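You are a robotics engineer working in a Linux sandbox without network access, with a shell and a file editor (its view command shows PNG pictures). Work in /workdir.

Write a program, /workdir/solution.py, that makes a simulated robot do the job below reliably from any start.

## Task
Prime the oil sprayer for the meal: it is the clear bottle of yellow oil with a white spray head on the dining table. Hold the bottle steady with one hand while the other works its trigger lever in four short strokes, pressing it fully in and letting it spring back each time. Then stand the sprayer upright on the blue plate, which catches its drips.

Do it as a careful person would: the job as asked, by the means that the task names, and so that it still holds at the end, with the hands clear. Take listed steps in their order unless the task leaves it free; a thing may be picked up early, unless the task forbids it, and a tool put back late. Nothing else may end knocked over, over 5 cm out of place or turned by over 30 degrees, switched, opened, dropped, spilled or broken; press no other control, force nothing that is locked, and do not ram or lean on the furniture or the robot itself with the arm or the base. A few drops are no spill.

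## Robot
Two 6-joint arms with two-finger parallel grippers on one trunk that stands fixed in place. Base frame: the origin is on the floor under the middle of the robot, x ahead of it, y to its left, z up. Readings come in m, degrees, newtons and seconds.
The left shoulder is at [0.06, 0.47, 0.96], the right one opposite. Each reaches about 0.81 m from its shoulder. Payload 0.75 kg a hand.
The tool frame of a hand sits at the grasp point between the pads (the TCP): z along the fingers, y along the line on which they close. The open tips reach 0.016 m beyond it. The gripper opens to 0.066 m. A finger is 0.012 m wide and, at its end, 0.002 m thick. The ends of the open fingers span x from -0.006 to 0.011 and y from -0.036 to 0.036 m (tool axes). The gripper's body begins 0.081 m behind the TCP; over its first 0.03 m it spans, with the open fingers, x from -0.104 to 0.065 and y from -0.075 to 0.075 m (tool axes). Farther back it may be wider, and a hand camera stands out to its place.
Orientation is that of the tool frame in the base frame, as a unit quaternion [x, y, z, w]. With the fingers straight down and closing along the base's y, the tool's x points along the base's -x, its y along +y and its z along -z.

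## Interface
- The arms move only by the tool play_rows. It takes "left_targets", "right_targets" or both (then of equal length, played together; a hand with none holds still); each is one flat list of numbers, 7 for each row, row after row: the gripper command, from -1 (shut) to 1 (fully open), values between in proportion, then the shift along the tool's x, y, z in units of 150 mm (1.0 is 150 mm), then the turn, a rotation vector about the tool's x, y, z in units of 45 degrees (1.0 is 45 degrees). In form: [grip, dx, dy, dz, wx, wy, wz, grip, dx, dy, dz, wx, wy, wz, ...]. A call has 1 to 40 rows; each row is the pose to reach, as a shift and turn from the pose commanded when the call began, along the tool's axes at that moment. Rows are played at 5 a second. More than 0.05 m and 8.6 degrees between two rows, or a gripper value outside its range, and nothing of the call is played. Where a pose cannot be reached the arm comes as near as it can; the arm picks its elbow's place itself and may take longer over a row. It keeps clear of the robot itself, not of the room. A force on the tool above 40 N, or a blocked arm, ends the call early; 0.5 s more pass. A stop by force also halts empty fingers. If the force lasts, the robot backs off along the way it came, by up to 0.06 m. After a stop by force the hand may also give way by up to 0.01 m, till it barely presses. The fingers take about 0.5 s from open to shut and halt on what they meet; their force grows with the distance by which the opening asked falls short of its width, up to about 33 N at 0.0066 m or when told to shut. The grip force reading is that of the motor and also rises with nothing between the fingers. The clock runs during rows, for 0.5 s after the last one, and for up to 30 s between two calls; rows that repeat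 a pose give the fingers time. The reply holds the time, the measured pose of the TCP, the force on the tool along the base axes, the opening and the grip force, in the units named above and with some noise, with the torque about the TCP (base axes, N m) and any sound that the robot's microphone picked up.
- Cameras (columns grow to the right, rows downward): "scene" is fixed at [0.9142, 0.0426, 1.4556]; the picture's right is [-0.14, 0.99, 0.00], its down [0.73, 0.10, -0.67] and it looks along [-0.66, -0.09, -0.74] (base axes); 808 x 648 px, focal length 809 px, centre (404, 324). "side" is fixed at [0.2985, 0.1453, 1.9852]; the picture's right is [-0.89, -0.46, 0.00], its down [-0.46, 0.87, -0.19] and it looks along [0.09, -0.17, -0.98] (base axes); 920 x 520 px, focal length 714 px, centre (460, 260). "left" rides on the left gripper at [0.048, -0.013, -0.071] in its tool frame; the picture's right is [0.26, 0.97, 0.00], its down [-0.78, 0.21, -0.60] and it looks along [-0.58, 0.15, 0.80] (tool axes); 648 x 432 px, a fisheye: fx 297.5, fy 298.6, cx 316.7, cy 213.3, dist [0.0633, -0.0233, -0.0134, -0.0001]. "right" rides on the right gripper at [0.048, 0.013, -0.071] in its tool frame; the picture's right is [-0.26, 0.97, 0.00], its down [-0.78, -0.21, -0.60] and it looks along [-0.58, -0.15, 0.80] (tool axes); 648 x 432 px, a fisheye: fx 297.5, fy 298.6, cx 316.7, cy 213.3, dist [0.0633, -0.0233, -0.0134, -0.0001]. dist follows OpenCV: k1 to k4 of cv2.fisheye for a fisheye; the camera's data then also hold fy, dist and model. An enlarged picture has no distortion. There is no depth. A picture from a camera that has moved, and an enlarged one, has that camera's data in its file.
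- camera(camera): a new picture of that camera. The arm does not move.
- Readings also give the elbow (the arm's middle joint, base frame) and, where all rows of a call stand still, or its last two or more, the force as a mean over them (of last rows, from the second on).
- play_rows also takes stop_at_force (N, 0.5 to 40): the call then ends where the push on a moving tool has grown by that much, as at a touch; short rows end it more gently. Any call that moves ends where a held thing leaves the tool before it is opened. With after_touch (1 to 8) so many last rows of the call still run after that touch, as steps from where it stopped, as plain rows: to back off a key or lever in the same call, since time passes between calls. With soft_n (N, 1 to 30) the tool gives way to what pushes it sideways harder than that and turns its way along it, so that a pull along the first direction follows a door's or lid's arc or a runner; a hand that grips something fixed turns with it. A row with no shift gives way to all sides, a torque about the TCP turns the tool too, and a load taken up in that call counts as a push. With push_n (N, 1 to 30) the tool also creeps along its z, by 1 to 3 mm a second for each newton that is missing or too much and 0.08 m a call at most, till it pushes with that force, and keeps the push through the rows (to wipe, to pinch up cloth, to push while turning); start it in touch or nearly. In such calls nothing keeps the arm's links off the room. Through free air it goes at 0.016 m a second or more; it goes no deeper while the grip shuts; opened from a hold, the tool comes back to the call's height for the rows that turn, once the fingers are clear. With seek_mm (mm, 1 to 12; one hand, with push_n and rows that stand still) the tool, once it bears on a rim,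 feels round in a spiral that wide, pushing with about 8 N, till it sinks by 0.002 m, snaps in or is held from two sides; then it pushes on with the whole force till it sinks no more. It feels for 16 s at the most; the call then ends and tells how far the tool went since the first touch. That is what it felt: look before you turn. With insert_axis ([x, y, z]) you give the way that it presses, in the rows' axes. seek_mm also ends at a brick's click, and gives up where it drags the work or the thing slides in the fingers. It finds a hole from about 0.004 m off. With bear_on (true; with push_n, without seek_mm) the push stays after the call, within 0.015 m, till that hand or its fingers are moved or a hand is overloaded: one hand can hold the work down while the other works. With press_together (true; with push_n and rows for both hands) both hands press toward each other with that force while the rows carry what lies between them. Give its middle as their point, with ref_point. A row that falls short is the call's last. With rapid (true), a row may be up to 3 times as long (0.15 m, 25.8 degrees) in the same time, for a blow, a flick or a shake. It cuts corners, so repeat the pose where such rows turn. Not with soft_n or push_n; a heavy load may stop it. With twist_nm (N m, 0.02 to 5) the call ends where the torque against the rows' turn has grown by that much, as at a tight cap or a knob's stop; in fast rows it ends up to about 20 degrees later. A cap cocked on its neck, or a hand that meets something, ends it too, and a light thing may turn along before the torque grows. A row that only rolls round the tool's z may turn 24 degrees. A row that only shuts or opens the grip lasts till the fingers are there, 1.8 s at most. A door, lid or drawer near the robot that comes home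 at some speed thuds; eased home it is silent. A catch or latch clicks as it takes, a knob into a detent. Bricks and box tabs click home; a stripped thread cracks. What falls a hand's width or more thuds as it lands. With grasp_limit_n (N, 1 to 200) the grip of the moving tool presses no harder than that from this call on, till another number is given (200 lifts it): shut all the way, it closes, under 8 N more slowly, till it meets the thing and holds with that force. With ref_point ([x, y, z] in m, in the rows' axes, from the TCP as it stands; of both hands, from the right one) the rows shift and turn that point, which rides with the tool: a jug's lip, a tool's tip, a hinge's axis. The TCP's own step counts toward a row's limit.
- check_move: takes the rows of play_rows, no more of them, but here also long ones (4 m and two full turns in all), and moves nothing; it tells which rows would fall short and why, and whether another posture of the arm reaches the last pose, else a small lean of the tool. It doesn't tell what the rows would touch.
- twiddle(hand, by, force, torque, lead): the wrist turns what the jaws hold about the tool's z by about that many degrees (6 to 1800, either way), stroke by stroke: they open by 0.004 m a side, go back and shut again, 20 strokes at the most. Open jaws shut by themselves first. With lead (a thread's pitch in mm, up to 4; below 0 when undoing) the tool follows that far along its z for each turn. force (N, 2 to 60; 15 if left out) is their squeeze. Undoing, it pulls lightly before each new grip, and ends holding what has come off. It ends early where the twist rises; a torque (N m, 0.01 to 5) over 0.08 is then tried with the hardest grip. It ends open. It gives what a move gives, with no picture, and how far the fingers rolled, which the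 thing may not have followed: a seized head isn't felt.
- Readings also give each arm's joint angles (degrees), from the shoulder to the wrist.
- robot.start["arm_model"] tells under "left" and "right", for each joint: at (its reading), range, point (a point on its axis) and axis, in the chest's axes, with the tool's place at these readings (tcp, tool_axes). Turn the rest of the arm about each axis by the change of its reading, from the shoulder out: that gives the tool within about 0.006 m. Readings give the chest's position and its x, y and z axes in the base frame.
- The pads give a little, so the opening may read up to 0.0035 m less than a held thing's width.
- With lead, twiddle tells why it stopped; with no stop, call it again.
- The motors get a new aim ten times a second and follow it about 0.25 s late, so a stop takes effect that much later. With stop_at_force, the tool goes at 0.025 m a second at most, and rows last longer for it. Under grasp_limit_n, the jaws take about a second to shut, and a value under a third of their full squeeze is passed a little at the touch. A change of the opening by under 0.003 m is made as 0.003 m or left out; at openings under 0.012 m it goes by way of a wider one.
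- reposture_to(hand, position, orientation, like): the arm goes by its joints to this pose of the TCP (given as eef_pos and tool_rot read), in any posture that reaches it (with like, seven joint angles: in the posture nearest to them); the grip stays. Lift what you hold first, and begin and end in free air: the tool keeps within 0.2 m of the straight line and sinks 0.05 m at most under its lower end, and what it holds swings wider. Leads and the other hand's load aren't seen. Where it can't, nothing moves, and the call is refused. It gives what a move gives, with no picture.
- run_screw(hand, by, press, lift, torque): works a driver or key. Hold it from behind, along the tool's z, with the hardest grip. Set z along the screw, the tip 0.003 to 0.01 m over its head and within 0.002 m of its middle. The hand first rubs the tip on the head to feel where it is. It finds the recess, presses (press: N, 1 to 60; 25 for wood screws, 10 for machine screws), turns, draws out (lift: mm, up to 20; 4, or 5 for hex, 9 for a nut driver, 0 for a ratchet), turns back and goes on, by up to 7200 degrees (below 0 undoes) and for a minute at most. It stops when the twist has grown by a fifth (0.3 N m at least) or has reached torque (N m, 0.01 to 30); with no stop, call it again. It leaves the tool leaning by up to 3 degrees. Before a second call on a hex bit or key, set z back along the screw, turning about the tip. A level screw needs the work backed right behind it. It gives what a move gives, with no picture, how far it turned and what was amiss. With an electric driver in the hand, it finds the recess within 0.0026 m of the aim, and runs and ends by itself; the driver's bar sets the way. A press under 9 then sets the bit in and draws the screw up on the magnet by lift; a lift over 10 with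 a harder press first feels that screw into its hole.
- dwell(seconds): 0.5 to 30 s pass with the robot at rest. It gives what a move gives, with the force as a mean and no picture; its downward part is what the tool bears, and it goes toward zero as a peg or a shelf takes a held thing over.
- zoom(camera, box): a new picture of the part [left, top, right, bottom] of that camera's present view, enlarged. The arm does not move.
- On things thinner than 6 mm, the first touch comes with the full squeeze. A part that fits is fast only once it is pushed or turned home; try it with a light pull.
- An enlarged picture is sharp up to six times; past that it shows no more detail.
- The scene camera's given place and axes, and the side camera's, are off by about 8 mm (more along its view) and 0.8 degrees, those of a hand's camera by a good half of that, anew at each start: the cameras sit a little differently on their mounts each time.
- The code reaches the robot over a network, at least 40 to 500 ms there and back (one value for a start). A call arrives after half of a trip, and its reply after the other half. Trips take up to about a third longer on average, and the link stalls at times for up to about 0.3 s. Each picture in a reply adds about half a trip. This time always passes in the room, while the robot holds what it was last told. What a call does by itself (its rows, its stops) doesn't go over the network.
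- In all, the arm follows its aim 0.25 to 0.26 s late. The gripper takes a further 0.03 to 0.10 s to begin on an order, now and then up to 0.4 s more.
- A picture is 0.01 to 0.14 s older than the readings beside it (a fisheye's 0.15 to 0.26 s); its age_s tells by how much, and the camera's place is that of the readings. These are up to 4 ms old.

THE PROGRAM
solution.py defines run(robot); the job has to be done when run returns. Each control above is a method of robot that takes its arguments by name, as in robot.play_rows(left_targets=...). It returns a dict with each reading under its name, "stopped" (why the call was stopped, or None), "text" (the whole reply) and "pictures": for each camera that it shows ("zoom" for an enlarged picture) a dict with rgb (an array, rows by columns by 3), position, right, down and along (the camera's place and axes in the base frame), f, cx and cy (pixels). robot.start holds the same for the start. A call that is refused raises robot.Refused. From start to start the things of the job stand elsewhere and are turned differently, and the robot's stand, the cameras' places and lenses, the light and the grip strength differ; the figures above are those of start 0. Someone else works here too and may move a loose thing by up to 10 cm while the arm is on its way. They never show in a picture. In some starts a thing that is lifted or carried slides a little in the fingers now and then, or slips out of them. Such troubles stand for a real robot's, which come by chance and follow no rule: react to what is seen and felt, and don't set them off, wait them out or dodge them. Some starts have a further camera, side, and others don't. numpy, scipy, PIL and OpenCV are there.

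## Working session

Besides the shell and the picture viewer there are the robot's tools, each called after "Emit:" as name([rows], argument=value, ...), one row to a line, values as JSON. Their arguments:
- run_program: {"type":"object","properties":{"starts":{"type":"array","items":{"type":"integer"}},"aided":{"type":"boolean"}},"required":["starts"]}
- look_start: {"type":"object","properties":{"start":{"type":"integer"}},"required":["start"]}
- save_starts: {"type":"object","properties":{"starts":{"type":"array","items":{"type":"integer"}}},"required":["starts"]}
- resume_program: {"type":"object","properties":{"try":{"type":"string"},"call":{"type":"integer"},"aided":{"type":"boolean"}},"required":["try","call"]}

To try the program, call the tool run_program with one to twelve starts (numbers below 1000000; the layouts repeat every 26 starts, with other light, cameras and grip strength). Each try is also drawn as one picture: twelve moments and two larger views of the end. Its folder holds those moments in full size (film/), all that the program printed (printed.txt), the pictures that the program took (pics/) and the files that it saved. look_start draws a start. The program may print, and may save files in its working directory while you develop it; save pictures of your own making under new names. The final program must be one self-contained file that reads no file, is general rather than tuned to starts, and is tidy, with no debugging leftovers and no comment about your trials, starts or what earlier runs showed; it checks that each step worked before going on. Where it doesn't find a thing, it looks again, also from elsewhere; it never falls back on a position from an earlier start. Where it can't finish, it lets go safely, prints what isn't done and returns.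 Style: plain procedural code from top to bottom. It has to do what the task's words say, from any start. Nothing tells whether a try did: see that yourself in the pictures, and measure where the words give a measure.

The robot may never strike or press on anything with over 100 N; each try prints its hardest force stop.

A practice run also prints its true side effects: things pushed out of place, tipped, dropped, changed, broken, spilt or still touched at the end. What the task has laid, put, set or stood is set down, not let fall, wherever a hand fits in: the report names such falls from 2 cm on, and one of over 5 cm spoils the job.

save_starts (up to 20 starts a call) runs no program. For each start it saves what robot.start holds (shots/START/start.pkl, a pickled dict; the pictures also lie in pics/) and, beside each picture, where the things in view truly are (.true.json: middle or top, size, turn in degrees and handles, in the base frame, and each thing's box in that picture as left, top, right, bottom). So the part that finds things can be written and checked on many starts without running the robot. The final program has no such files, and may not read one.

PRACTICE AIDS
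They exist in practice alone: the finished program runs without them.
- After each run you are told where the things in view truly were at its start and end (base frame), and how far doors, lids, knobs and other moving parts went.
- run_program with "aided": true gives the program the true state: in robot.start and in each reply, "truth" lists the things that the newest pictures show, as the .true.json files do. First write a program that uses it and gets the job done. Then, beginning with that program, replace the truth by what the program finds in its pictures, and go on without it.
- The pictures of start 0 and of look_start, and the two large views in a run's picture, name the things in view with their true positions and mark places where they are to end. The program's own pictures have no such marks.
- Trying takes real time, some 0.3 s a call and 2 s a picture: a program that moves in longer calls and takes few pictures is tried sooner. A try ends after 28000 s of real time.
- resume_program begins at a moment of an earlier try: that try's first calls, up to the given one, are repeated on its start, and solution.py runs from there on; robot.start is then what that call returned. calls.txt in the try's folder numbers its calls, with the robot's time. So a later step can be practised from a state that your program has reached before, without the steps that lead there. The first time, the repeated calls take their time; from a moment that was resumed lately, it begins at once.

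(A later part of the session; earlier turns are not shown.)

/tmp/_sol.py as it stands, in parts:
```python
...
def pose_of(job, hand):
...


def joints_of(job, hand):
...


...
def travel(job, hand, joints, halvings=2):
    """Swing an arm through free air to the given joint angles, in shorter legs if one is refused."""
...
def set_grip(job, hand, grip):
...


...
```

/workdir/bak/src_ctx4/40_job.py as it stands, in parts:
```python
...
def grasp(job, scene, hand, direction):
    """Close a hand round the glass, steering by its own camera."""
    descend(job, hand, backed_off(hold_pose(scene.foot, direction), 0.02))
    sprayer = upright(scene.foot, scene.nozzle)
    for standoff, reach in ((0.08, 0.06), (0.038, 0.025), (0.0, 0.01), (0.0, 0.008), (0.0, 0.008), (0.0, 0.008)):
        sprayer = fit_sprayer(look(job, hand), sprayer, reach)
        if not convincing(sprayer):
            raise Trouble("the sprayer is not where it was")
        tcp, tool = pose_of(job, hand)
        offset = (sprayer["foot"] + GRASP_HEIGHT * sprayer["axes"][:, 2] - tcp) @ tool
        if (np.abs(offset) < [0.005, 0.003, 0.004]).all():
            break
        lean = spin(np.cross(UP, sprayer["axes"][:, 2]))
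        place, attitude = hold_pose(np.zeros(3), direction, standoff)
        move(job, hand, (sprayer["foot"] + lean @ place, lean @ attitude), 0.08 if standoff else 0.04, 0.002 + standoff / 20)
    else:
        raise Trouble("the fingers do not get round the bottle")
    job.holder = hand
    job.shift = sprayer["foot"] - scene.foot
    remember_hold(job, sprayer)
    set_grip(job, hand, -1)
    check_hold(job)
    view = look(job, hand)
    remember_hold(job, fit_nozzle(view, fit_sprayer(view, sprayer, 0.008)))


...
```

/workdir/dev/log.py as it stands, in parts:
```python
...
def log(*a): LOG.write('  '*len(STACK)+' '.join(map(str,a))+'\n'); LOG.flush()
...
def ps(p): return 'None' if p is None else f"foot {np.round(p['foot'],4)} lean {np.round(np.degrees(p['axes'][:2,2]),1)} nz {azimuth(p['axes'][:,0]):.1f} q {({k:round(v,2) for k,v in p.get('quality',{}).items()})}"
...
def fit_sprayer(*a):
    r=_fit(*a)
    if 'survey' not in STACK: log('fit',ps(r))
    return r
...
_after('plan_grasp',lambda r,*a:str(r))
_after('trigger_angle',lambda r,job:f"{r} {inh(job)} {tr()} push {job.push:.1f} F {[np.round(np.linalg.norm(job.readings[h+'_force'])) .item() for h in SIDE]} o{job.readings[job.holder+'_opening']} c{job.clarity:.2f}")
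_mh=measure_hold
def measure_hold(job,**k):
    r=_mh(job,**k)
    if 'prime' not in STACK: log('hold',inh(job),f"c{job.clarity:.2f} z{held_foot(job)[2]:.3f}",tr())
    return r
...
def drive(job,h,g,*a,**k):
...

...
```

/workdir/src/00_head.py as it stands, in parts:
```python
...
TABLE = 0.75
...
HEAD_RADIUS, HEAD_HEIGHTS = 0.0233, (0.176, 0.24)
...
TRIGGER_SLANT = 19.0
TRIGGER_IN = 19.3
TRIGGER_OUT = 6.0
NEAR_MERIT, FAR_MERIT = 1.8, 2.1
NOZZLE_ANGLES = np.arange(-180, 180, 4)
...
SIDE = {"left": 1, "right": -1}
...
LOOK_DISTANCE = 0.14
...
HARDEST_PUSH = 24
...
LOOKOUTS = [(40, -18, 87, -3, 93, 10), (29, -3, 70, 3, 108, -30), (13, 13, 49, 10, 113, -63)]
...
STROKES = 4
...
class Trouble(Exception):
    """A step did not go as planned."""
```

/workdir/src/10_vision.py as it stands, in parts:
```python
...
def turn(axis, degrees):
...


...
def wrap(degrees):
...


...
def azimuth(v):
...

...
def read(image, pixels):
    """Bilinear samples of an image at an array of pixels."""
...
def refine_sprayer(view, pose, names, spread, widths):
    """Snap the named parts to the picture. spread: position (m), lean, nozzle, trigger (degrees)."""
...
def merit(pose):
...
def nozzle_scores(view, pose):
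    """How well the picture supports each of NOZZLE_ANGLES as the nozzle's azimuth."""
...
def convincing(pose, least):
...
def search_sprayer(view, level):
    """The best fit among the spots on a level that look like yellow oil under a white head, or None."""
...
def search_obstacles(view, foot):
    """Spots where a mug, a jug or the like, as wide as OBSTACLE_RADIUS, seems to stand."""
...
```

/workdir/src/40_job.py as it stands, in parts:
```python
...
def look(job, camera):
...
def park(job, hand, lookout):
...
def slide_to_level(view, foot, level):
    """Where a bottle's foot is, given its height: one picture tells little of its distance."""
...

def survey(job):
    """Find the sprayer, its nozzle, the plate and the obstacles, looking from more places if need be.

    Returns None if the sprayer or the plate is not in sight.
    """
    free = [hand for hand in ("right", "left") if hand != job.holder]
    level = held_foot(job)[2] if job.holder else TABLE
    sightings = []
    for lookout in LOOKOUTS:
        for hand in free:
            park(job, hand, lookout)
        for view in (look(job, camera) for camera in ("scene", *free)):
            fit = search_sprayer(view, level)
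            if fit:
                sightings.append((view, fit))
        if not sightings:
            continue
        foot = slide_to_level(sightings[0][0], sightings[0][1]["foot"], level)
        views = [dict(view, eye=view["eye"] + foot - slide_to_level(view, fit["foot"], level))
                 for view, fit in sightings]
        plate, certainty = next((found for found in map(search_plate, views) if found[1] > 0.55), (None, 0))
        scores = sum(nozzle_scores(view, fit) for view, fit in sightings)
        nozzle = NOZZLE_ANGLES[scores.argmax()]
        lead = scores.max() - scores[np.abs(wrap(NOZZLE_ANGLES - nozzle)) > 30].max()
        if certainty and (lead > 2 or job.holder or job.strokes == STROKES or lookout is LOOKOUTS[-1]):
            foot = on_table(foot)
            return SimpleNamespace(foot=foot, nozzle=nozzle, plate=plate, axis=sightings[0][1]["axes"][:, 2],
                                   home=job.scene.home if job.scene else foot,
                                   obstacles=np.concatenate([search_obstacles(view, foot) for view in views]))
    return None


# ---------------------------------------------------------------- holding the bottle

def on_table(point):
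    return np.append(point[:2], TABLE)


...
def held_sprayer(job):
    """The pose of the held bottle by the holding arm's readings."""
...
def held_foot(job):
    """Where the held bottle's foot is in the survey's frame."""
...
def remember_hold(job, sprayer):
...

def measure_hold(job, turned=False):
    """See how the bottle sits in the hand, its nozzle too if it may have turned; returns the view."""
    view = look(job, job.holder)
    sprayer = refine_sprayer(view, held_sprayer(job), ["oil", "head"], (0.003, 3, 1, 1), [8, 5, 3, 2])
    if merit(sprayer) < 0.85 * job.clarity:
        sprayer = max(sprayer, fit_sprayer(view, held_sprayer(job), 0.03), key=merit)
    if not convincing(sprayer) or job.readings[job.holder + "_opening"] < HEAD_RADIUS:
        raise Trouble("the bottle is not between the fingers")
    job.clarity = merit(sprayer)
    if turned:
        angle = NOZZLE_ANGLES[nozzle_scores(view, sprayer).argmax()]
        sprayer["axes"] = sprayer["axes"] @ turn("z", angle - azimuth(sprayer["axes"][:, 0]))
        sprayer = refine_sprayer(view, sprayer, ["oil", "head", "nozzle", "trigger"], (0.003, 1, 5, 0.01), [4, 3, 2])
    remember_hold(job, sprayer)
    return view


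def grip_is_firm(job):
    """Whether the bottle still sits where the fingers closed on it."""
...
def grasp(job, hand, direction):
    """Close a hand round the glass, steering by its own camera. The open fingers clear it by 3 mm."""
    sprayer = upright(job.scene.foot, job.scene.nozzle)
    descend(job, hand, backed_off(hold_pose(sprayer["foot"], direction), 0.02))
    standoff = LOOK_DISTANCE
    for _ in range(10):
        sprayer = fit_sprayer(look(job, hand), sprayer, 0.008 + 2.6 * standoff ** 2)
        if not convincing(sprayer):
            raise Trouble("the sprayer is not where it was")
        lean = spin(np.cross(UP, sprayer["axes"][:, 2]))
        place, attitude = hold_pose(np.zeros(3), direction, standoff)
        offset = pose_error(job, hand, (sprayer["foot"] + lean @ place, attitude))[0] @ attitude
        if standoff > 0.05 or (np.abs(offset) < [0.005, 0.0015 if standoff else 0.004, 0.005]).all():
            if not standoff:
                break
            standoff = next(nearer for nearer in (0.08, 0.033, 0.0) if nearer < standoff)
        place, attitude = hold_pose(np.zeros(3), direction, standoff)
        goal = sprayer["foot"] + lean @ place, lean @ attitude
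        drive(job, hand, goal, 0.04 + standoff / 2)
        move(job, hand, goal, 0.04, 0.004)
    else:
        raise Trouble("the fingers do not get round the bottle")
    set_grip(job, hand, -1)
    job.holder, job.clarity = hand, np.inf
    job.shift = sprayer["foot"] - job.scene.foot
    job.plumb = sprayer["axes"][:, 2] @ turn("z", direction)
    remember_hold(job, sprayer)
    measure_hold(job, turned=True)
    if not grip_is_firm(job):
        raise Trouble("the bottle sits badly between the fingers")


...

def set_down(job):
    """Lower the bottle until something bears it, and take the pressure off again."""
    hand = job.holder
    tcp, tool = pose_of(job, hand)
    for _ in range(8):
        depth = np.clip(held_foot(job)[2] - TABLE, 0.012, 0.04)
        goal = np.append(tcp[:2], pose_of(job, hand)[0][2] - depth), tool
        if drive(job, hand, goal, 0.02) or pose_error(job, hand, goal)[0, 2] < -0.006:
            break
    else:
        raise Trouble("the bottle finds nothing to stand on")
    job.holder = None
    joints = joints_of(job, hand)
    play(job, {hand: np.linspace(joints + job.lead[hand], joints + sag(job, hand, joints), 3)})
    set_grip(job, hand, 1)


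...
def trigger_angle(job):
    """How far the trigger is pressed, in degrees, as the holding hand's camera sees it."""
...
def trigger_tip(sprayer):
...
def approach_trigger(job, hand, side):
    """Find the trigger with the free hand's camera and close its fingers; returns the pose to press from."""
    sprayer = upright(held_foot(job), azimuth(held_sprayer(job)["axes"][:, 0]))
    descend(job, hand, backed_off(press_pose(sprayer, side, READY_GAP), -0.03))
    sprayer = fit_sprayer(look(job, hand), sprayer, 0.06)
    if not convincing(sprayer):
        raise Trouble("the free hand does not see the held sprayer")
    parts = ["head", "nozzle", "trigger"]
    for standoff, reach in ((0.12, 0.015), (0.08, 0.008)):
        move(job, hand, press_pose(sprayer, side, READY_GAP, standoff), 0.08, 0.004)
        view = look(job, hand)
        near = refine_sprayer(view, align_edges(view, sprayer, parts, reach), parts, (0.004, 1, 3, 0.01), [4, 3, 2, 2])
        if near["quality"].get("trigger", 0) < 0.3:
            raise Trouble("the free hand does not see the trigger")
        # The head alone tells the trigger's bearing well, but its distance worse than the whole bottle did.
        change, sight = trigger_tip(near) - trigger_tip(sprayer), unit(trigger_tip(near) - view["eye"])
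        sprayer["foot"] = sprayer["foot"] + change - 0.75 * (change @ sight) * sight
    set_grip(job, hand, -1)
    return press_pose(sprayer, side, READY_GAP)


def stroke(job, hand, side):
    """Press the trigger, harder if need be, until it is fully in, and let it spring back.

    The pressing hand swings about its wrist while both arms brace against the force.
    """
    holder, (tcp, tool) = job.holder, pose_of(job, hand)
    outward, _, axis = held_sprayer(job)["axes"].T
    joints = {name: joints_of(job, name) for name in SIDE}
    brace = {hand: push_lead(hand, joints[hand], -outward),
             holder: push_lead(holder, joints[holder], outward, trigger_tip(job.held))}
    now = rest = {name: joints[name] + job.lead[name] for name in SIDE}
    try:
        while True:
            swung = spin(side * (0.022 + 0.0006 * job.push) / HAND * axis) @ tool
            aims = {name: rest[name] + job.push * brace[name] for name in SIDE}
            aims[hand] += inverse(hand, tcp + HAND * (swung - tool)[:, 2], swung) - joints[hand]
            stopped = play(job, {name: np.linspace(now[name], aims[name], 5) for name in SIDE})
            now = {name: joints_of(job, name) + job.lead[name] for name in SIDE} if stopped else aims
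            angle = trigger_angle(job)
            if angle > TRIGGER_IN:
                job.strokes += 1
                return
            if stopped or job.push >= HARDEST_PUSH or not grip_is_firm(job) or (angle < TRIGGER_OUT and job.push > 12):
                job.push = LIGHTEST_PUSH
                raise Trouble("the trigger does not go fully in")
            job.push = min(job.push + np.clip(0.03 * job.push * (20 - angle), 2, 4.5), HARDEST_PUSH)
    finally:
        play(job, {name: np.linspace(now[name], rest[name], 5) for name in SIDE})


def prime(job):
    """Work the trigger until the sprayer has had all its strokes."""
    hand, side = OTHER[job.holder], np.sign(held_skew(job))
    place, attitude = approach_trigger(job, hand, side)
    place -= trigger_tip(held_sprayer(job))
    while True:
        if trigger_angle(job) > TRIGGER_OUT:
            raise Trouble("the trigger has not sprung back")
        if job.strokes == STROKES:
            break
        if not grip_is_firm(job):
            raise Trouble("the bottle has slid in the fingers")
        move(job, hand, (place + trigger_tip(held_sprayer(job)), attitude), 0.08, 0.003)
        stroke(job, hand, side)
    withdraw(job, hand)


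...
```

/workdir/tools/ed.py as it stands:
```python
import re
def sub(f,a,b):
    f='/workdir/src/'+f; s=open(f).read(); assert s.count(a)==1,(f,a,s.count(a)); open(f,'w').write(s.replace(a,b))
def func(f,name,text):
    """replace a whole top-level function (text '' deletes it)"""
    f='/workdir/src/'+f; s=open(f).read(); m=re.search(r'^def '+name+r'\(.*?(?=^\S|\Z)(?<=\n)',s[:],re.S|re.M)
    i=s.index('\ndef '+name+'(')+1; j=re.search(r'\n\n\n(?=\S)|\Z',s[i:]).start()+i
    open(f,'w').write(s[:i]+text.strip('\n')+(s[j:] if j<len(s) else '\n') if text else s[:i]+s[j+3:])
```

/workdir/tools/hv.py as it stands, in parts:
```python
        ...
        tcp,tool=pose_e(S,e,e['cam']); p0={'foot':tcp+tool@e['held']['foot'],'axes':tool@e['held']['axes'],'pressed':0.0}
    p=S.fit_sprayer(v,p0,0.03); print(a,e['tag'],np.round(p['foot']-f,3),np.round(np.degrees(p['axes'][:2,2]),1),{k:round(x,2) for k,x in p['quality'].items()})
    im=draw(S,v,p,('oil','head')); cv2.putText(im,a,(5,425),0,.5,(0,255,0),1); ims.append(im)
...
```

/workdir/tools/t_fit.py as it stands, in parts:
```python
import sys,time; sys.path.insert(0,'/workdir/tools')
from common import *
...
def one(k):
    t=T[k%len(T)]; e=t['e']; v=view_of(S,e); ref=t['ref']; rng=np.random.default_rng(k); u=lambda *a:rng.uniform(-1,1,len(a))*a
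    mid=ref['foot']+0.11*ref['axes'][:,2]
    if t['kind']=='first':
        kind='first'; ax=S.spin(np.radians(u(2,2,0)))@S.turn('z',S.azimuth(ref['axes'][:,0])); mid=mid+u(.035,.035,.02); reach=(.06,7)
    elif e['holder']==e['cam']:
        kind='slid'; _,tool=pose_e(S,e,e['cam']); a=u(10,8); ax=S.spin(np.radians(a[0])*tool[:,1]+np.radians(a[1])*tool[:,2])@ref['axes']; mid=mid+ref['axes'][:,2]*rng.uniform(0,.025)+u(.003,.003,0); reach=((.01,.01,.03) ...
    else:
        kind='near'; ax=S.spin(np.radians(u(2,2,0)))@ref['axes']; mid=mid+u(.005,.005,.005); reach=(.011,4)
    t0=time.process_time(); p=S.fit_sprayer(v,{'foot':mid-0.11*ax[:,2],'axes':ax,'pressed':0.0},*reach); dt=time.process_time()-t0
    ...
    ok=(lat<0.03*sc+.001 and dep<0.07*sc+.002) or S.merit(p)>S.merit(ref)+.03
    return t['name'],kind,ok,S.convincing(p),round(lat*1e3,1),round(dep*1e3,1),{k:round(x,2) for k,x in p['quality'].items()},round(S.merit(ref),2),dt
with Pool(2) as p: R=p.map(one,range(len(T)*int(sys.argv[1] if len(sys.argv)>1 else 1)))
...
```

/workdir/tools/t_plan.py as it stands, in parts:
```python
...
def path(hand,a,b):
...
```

```bash
cd /workdir; cp -r src bak/src_ctx6_start; cat > /tmp/e.py <<'EOF'
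import sys; sys.path.insert(0,'/workdir/tools')
from ed import *
J='40_job.py'
func(J,'survey','''
def survey(job):
    """Find the sprayer, its nozzle, the plate and the obstacles, looking from more places if need be.

    A hand's camera is centimetres off from afar, so all views are shifted to agree on the sprayer's place,
    with the scene camera if it sees it. Returns None if the sprayer or the plate is not in sight.
    """
    free = [hand for hand in ("right", "left") if hand != job.holder]
    level = held_foot(job)[2] if job.holder else TABLE
    sightings = []
    for lookout in LOOKOUTS:
        for hand in free:
            park(job, hand, lookout)
        for camera in ("scene", *free):
            view = look(job, camera)
            fit = search_sprayer(view, level)
            if fit:
                sightings.append(SimpleNamespace(view=view, fit=fit, fixed=camera == "scene",
                                                 foot=slide_to_level(view, fit["foot"], level)))
        if not sightings:
            continue
        clearest = max(sightings, key=lambda seen: merit(seen.fit))
        agreeing = [seen for seen in sightings if np.linalg.norm(seen.foot - clearest.foot) < 0.11]
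        agreeing.sort(key=lambda seen: (seen.fixed, merit(seen.fit)), reverse=True)
        views = [dict(seen.view, eye=seen.view["eye"] + agreeing[0].foot - seen.foot) for seen in agreeing]
        plate = next((middle for middle, score in map(search_plate, views) if score > 0.55), None)
        scores = sum(nozzle_scores(seen.view, seen.fit) for seen in agreeing)
        nozzle = NOZZLE_ANGLES[scores.argmax()]
        lead = scores.max() - scores[np.abs(wrap(NOZZLE_ANGLES - nozzle)) > 30].max()
        sure = agreeing[0].fixed and (lead > 2 or job.strokes == STROKES)
        if plate is not None and (sure or job.holder or lookout is LOOKOUTS[-1]):
            foot = on_table(agreeing[0].foot)
            return SimpleNamespace(foot=foot, nozzle=nozzle, plate=plate, axis=agreeing[0].fit["axes"][:, 2],
                                   home=job.scene.home if job.scene else foot,
                                   obstacles=np.concatenate([search_obstacles(view, foot) for view in views]))
    return None
''')
func(J,'measure_hold','''
def measure_hold(job, turned=False):
    """See how the bottle sits in the hand, its nozzle too if it may have turned; returns the view."""
    view = look(job, job.holder)
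    sprayer = fit_sprayer(view, held_sprayer(job), (0.01, 0.01, 0.03), 14)
    if not convincing(sprayer, NEAR_MERIT) or job.readings[job.holder + "_opening"] < HEAD_RADIUS:
        raise Trouble("the bottle is not seen between the fingers")
    if turned:
        angle = NOZZLE_ANGLES[nozzle_scores(view, sprayer).argmax()]
        sprayer["axes"] = sprayer["axes"] @ turn("z", angle - azimuth(sprayer["axes"][:, 0]))
        sprayer = refine_sprayer(view, sprayer, ["oil", "head", "nozzle", "trigger"], (0.003, 1, 5, 0.01), [4, 3, 2])
    remember_hold(job, sprayer)
    return view
''')
sub(J,'''        sprayer = fit_sprayer(look(job, hand), sprayer, 0.008 + 2.6 * standoff ** 2)
        if not convincing(sprayer):''','''        sprayer = fit_sprayer(look(job, hand), sprayer, 0.008 + 2.6 * standoff ** 2, 4 + 20 * standoff)
        if not convincing(sprayer, FAR_MERIT if standoff == LOOK_DISTANCE else NEAR_MERIT):''')
sub(J,'job.holder, job.clarity = hand, np.inf','job.holder = hand')
sub(J,'''sprayer, 0.06)
    if not convincing(sprayer):''','''sprayer, 0.06, 7)
    if not convincing(sprayer, NEAR_MERIT):''')
func(J,'set_down','''
def set_down(job):
    """Lower the bottle until something bears it, take the pressure off again and open the hand."""
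    hand = job.holder
    tcp, tool = pose_of(job, hand)
    for _ in range(14):
        height = pose_of(job, hand)[0][2]
        if drive(job, hand, (np.append(tcp[:2], height - 0.012), tool), 0.02) \\
                or height - pose_of(job, hand)[0][2] < 0.004:
            break
    else:
        raise Trouble("the bottle finds nothing to stand on")
    job.holder = None
    travel(job, hand, joints_of(job, hand))
    set_grip(job, hand, 1)
''')
sub(J,'''    now = rest = {name: joints[name] + job.lead[name] for name in SIDE}
''','''    now = rest = {name: joints[name] + job.lead[name] for name in SIDE}
    angle = 0
''')
sub(J,'''            angle = trigger_angle(job)
            if angle > TRIGGER_IN:
                job.strokes += 1
                return
            if stopped or job.push >= HARDEST_PUSH or not grip_is_firm(job) or (angle < TRIGGER_OUT and job.push > 12):
                job.push''','''            before, angle = angle, trigger_angle(job)
            last_try = stopped or job.push >= HARDEST_PUSH or not grip_is_firm(job)
            if angle > job.fully_in or (angle > TRIGGER_IN and (before > TRIGGER_IN or last_try)):
                job.fully_in = np.clip(angle - 0.75, TRIGGER_IN, job.fully_in)
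                job.strokes += 1
                return
            if last_try or (angle < TRIGGER_OUT and job.push > 12):
                job.push''')
sub(J,'''    place -= trigger_tip(held_sprayer(job))
''','''    place -= trigger_tip(held_sprayer(job))
    job.fully_in = TRIGGER_TRAVEL
''')
sub('00_head.py','TRIGGER_IN = 19.3','TRIGGER_TRAVEL = 20.0\nTRIGGER_IN = 18.3')
s=open('/workdir/dev/log.py').read()
s=s.replace(''' c{job.clarity:.2f}")''',''' ")''').replace('''f"c{job.clarity:.2f} z{held''','''f"z{held''')
s=s.replace("if 'survey' not in STACK: log('fit',ps(r))","if 'survey' not in STACK and 'prime' not in STACK or 'approach_trigger' in STACK or merit(r)<2.1 and 'survey' not in STACK: log('fit',ps(r))")
open('/workdir/dev/log.py','w').write(s)
EOF
python /tmp/e.py; sed -i 's/S.fit_sprayer(v,p0,0.03)/S.fit_sprayer(v,p0,0.04,10)/' tools/hv.py; sed -i 's/S.convincing(p),round(lat/S.convincing(p,2.1 if kind=="first" else 1.8),round(lat/' tools/t_fit.py; tools/build.sh dev/log.py
```

```text
1299 solution.py
```

Emit:
run_program(starts=[10,12,13,24], aided=true)

```text
start 10: the program ran to its end; ended at 286 s after 180 calls; force stops 0; side effects: none; picture: runs/026_start10/film.png
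truly, at the start (base frame, m): oil sprayer middle [0.545, -0.191, 0.87], turned -142.0 degrees; oil sprayer trigger middle [0.575, -0.167, 0.943], turned to -0.0 degrees (shut 0.0, open 20.0); side plate middle [0.483, -0.018, 0.761], turned -91.0 degrees; mug middle [0.624, -0.367, 0.798], turned -110.0 degrees
truly, at the end (base frame, m): oil sprayer middle [0.483, -0.02, 0.875], turned 3.0 degrees; oil sprayer trigger middle [0.445, -0.022, 0.948], turned to -0.0 degrees (shut 0.0, open 20.0); side plate middle [0.483, -0.018, 0.761], turned -91.0 degrees
truly, parts that move: oil sprayer trigger turns from 0 (shut) to 20 (open) degrees: -0 at the start, -0 to 20 on the way, -0 at the end
Starting again: a move of the right hand was stopped: stopped in row 6 (right hand): the held thing left the tool; the commanded pose is now the measured one
Starting again: a move of the right hand was stopped: stopped in row 7 (right hand): the held thing left the tool; the commanded pose is now the measured one
The sprayer is primed and stands on the blue plate.

start 12: the program ran to its end; ended at 800 s after 423 calls; force stops 0; side effects: oil sprayer tipped; oil sprayer was not pressed home; picture: runs/026_start12/film.png
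truly, at the start (base frame, m): oil sprayer middle [0.594, -0.167, 0.87], turned -135.0 degrees; oil sprayer trigger middle [0.62, -0.14, 0.943], turned to -0.0 degrees (shut 0.0, open 20.0); side plate middle [0.51, 0.07, 0.761], turned 90.0 degrees; mug middle [0.624, -0.367, 0.798], turned -110.0 degrees
truly, at the end (base frame, m): oil sprayer middle [0.527, 0.21, 0.793], turned -18.0 degrees; oil sprayer trigger middle [0.516, 0.289, 0.774], turned to -0.0 degrees (shut 0.0, open 20.0); side plate middle [0.51, 0.069, 0.761], turned 89.0 degrees; mug middle [0.624, -0.367, 0.798], turned -110.0 degrees
truly, parts that move: oil sprayer trigger turns from 0 (shut) to 20 (open) degrees: -0 at the start, -0 to 20 on the way, -0 at the end
Starting again: the bottle is not seen between the fingers
Starting again: the trigger does not go fully in
Starting again: the bottle has slid in the fingers
Starting again: the sprayer is not where it was
Starting again: the sprayer is not where it was
Starting again: the sprayer is not where it was
Starting again: the sprayer is not where it was
Starting again: the sprayer is not where it was
Starting again: the sprayer is not where it was
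Starting again: the sprayer is not where it was
Starting again: the sprayer is not where it was
Starting again: the sprayer is not where it was
Not done: 2 of 4 strokes are missing, and the sprayer is not seen standing on the blue plate.

start 13: the program ran to its end; ended at 319 s after 165 calls; force stops 0; side effects: none; picture: runs/026_start13/film.png
truly, at the start (base frame, m): oil sprayer middle [0.514, -0.031, 0.87], turned 62.0 degrees; oil sprayer trigger middle [0.497, -0.064, 0.943], turned to -0.0 degrees (shut 0.0, open 20.0); side plate middle [0.49, 0.236, 0.761], turned -7.0 degrees; mug middle [0.624, -0.167, 0.798], turned -110.0 degrees
truly, at the end (base frame, m): oil sprayer middle [0.48, 0.248, 0.875], turned 3.0 degrees; oil sprayer trigger middle [0.442, 0.246, 0.948], turned to -0.0 degrees (shut 0.0, open 20.0); side plate middle [0.49, 0.236, 0.761], turned -7.0 degrees
truly, parts that move: oil sprayer trigger turns from 0 (shut) to 20 (open) degrees: -0 at the start, -0 to 20 on the way, -0 at the end
Starting again: the trigger has not sprung back
The sprayer is primed and stands on the blue plate.

start 24: the program ran to its end; ended at 1001 s after 681 calls; force stops 0; side effects: none; picture: runs/026_start24/film.png
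truly, at the start (base frame, m): oil sprayer middle [0.519, -0.131, 0.87], turned -95.0 degrees; oil sprayer trigger middle [0.523, -0.093, 0.943], turned to -0.0 degrees (shut 0.0, open 20.0); side plate middle [0.51, 0.07, 0.761], turned 90.0 degrees
truly, at the end (base frame, m): oil sprayer middle [0.508, 0.065, 0.875], turned -34.0 degrees; oil sprayer trigger middle [0.477, 0.086, 0.948], turned to -0.0 degrees (shut 0.0, open 20.0); side plate middle [0.51, 0.07, 0.761], turned 90.0 degrees
truly, parts that move: oil sprayer trigger turns from 0 (shut) to 20 (open) degrees: -0 at the start, -0 to 20 on the way, -0 at the end
Starting again: the sprayer is not where it was
Starting again: the sprayer is not where it was
Starting again: the sprayer is not where it was
Not done: 0 of 4 strokes are missing, and the sprayer is not seen standing on the blue plate.
```

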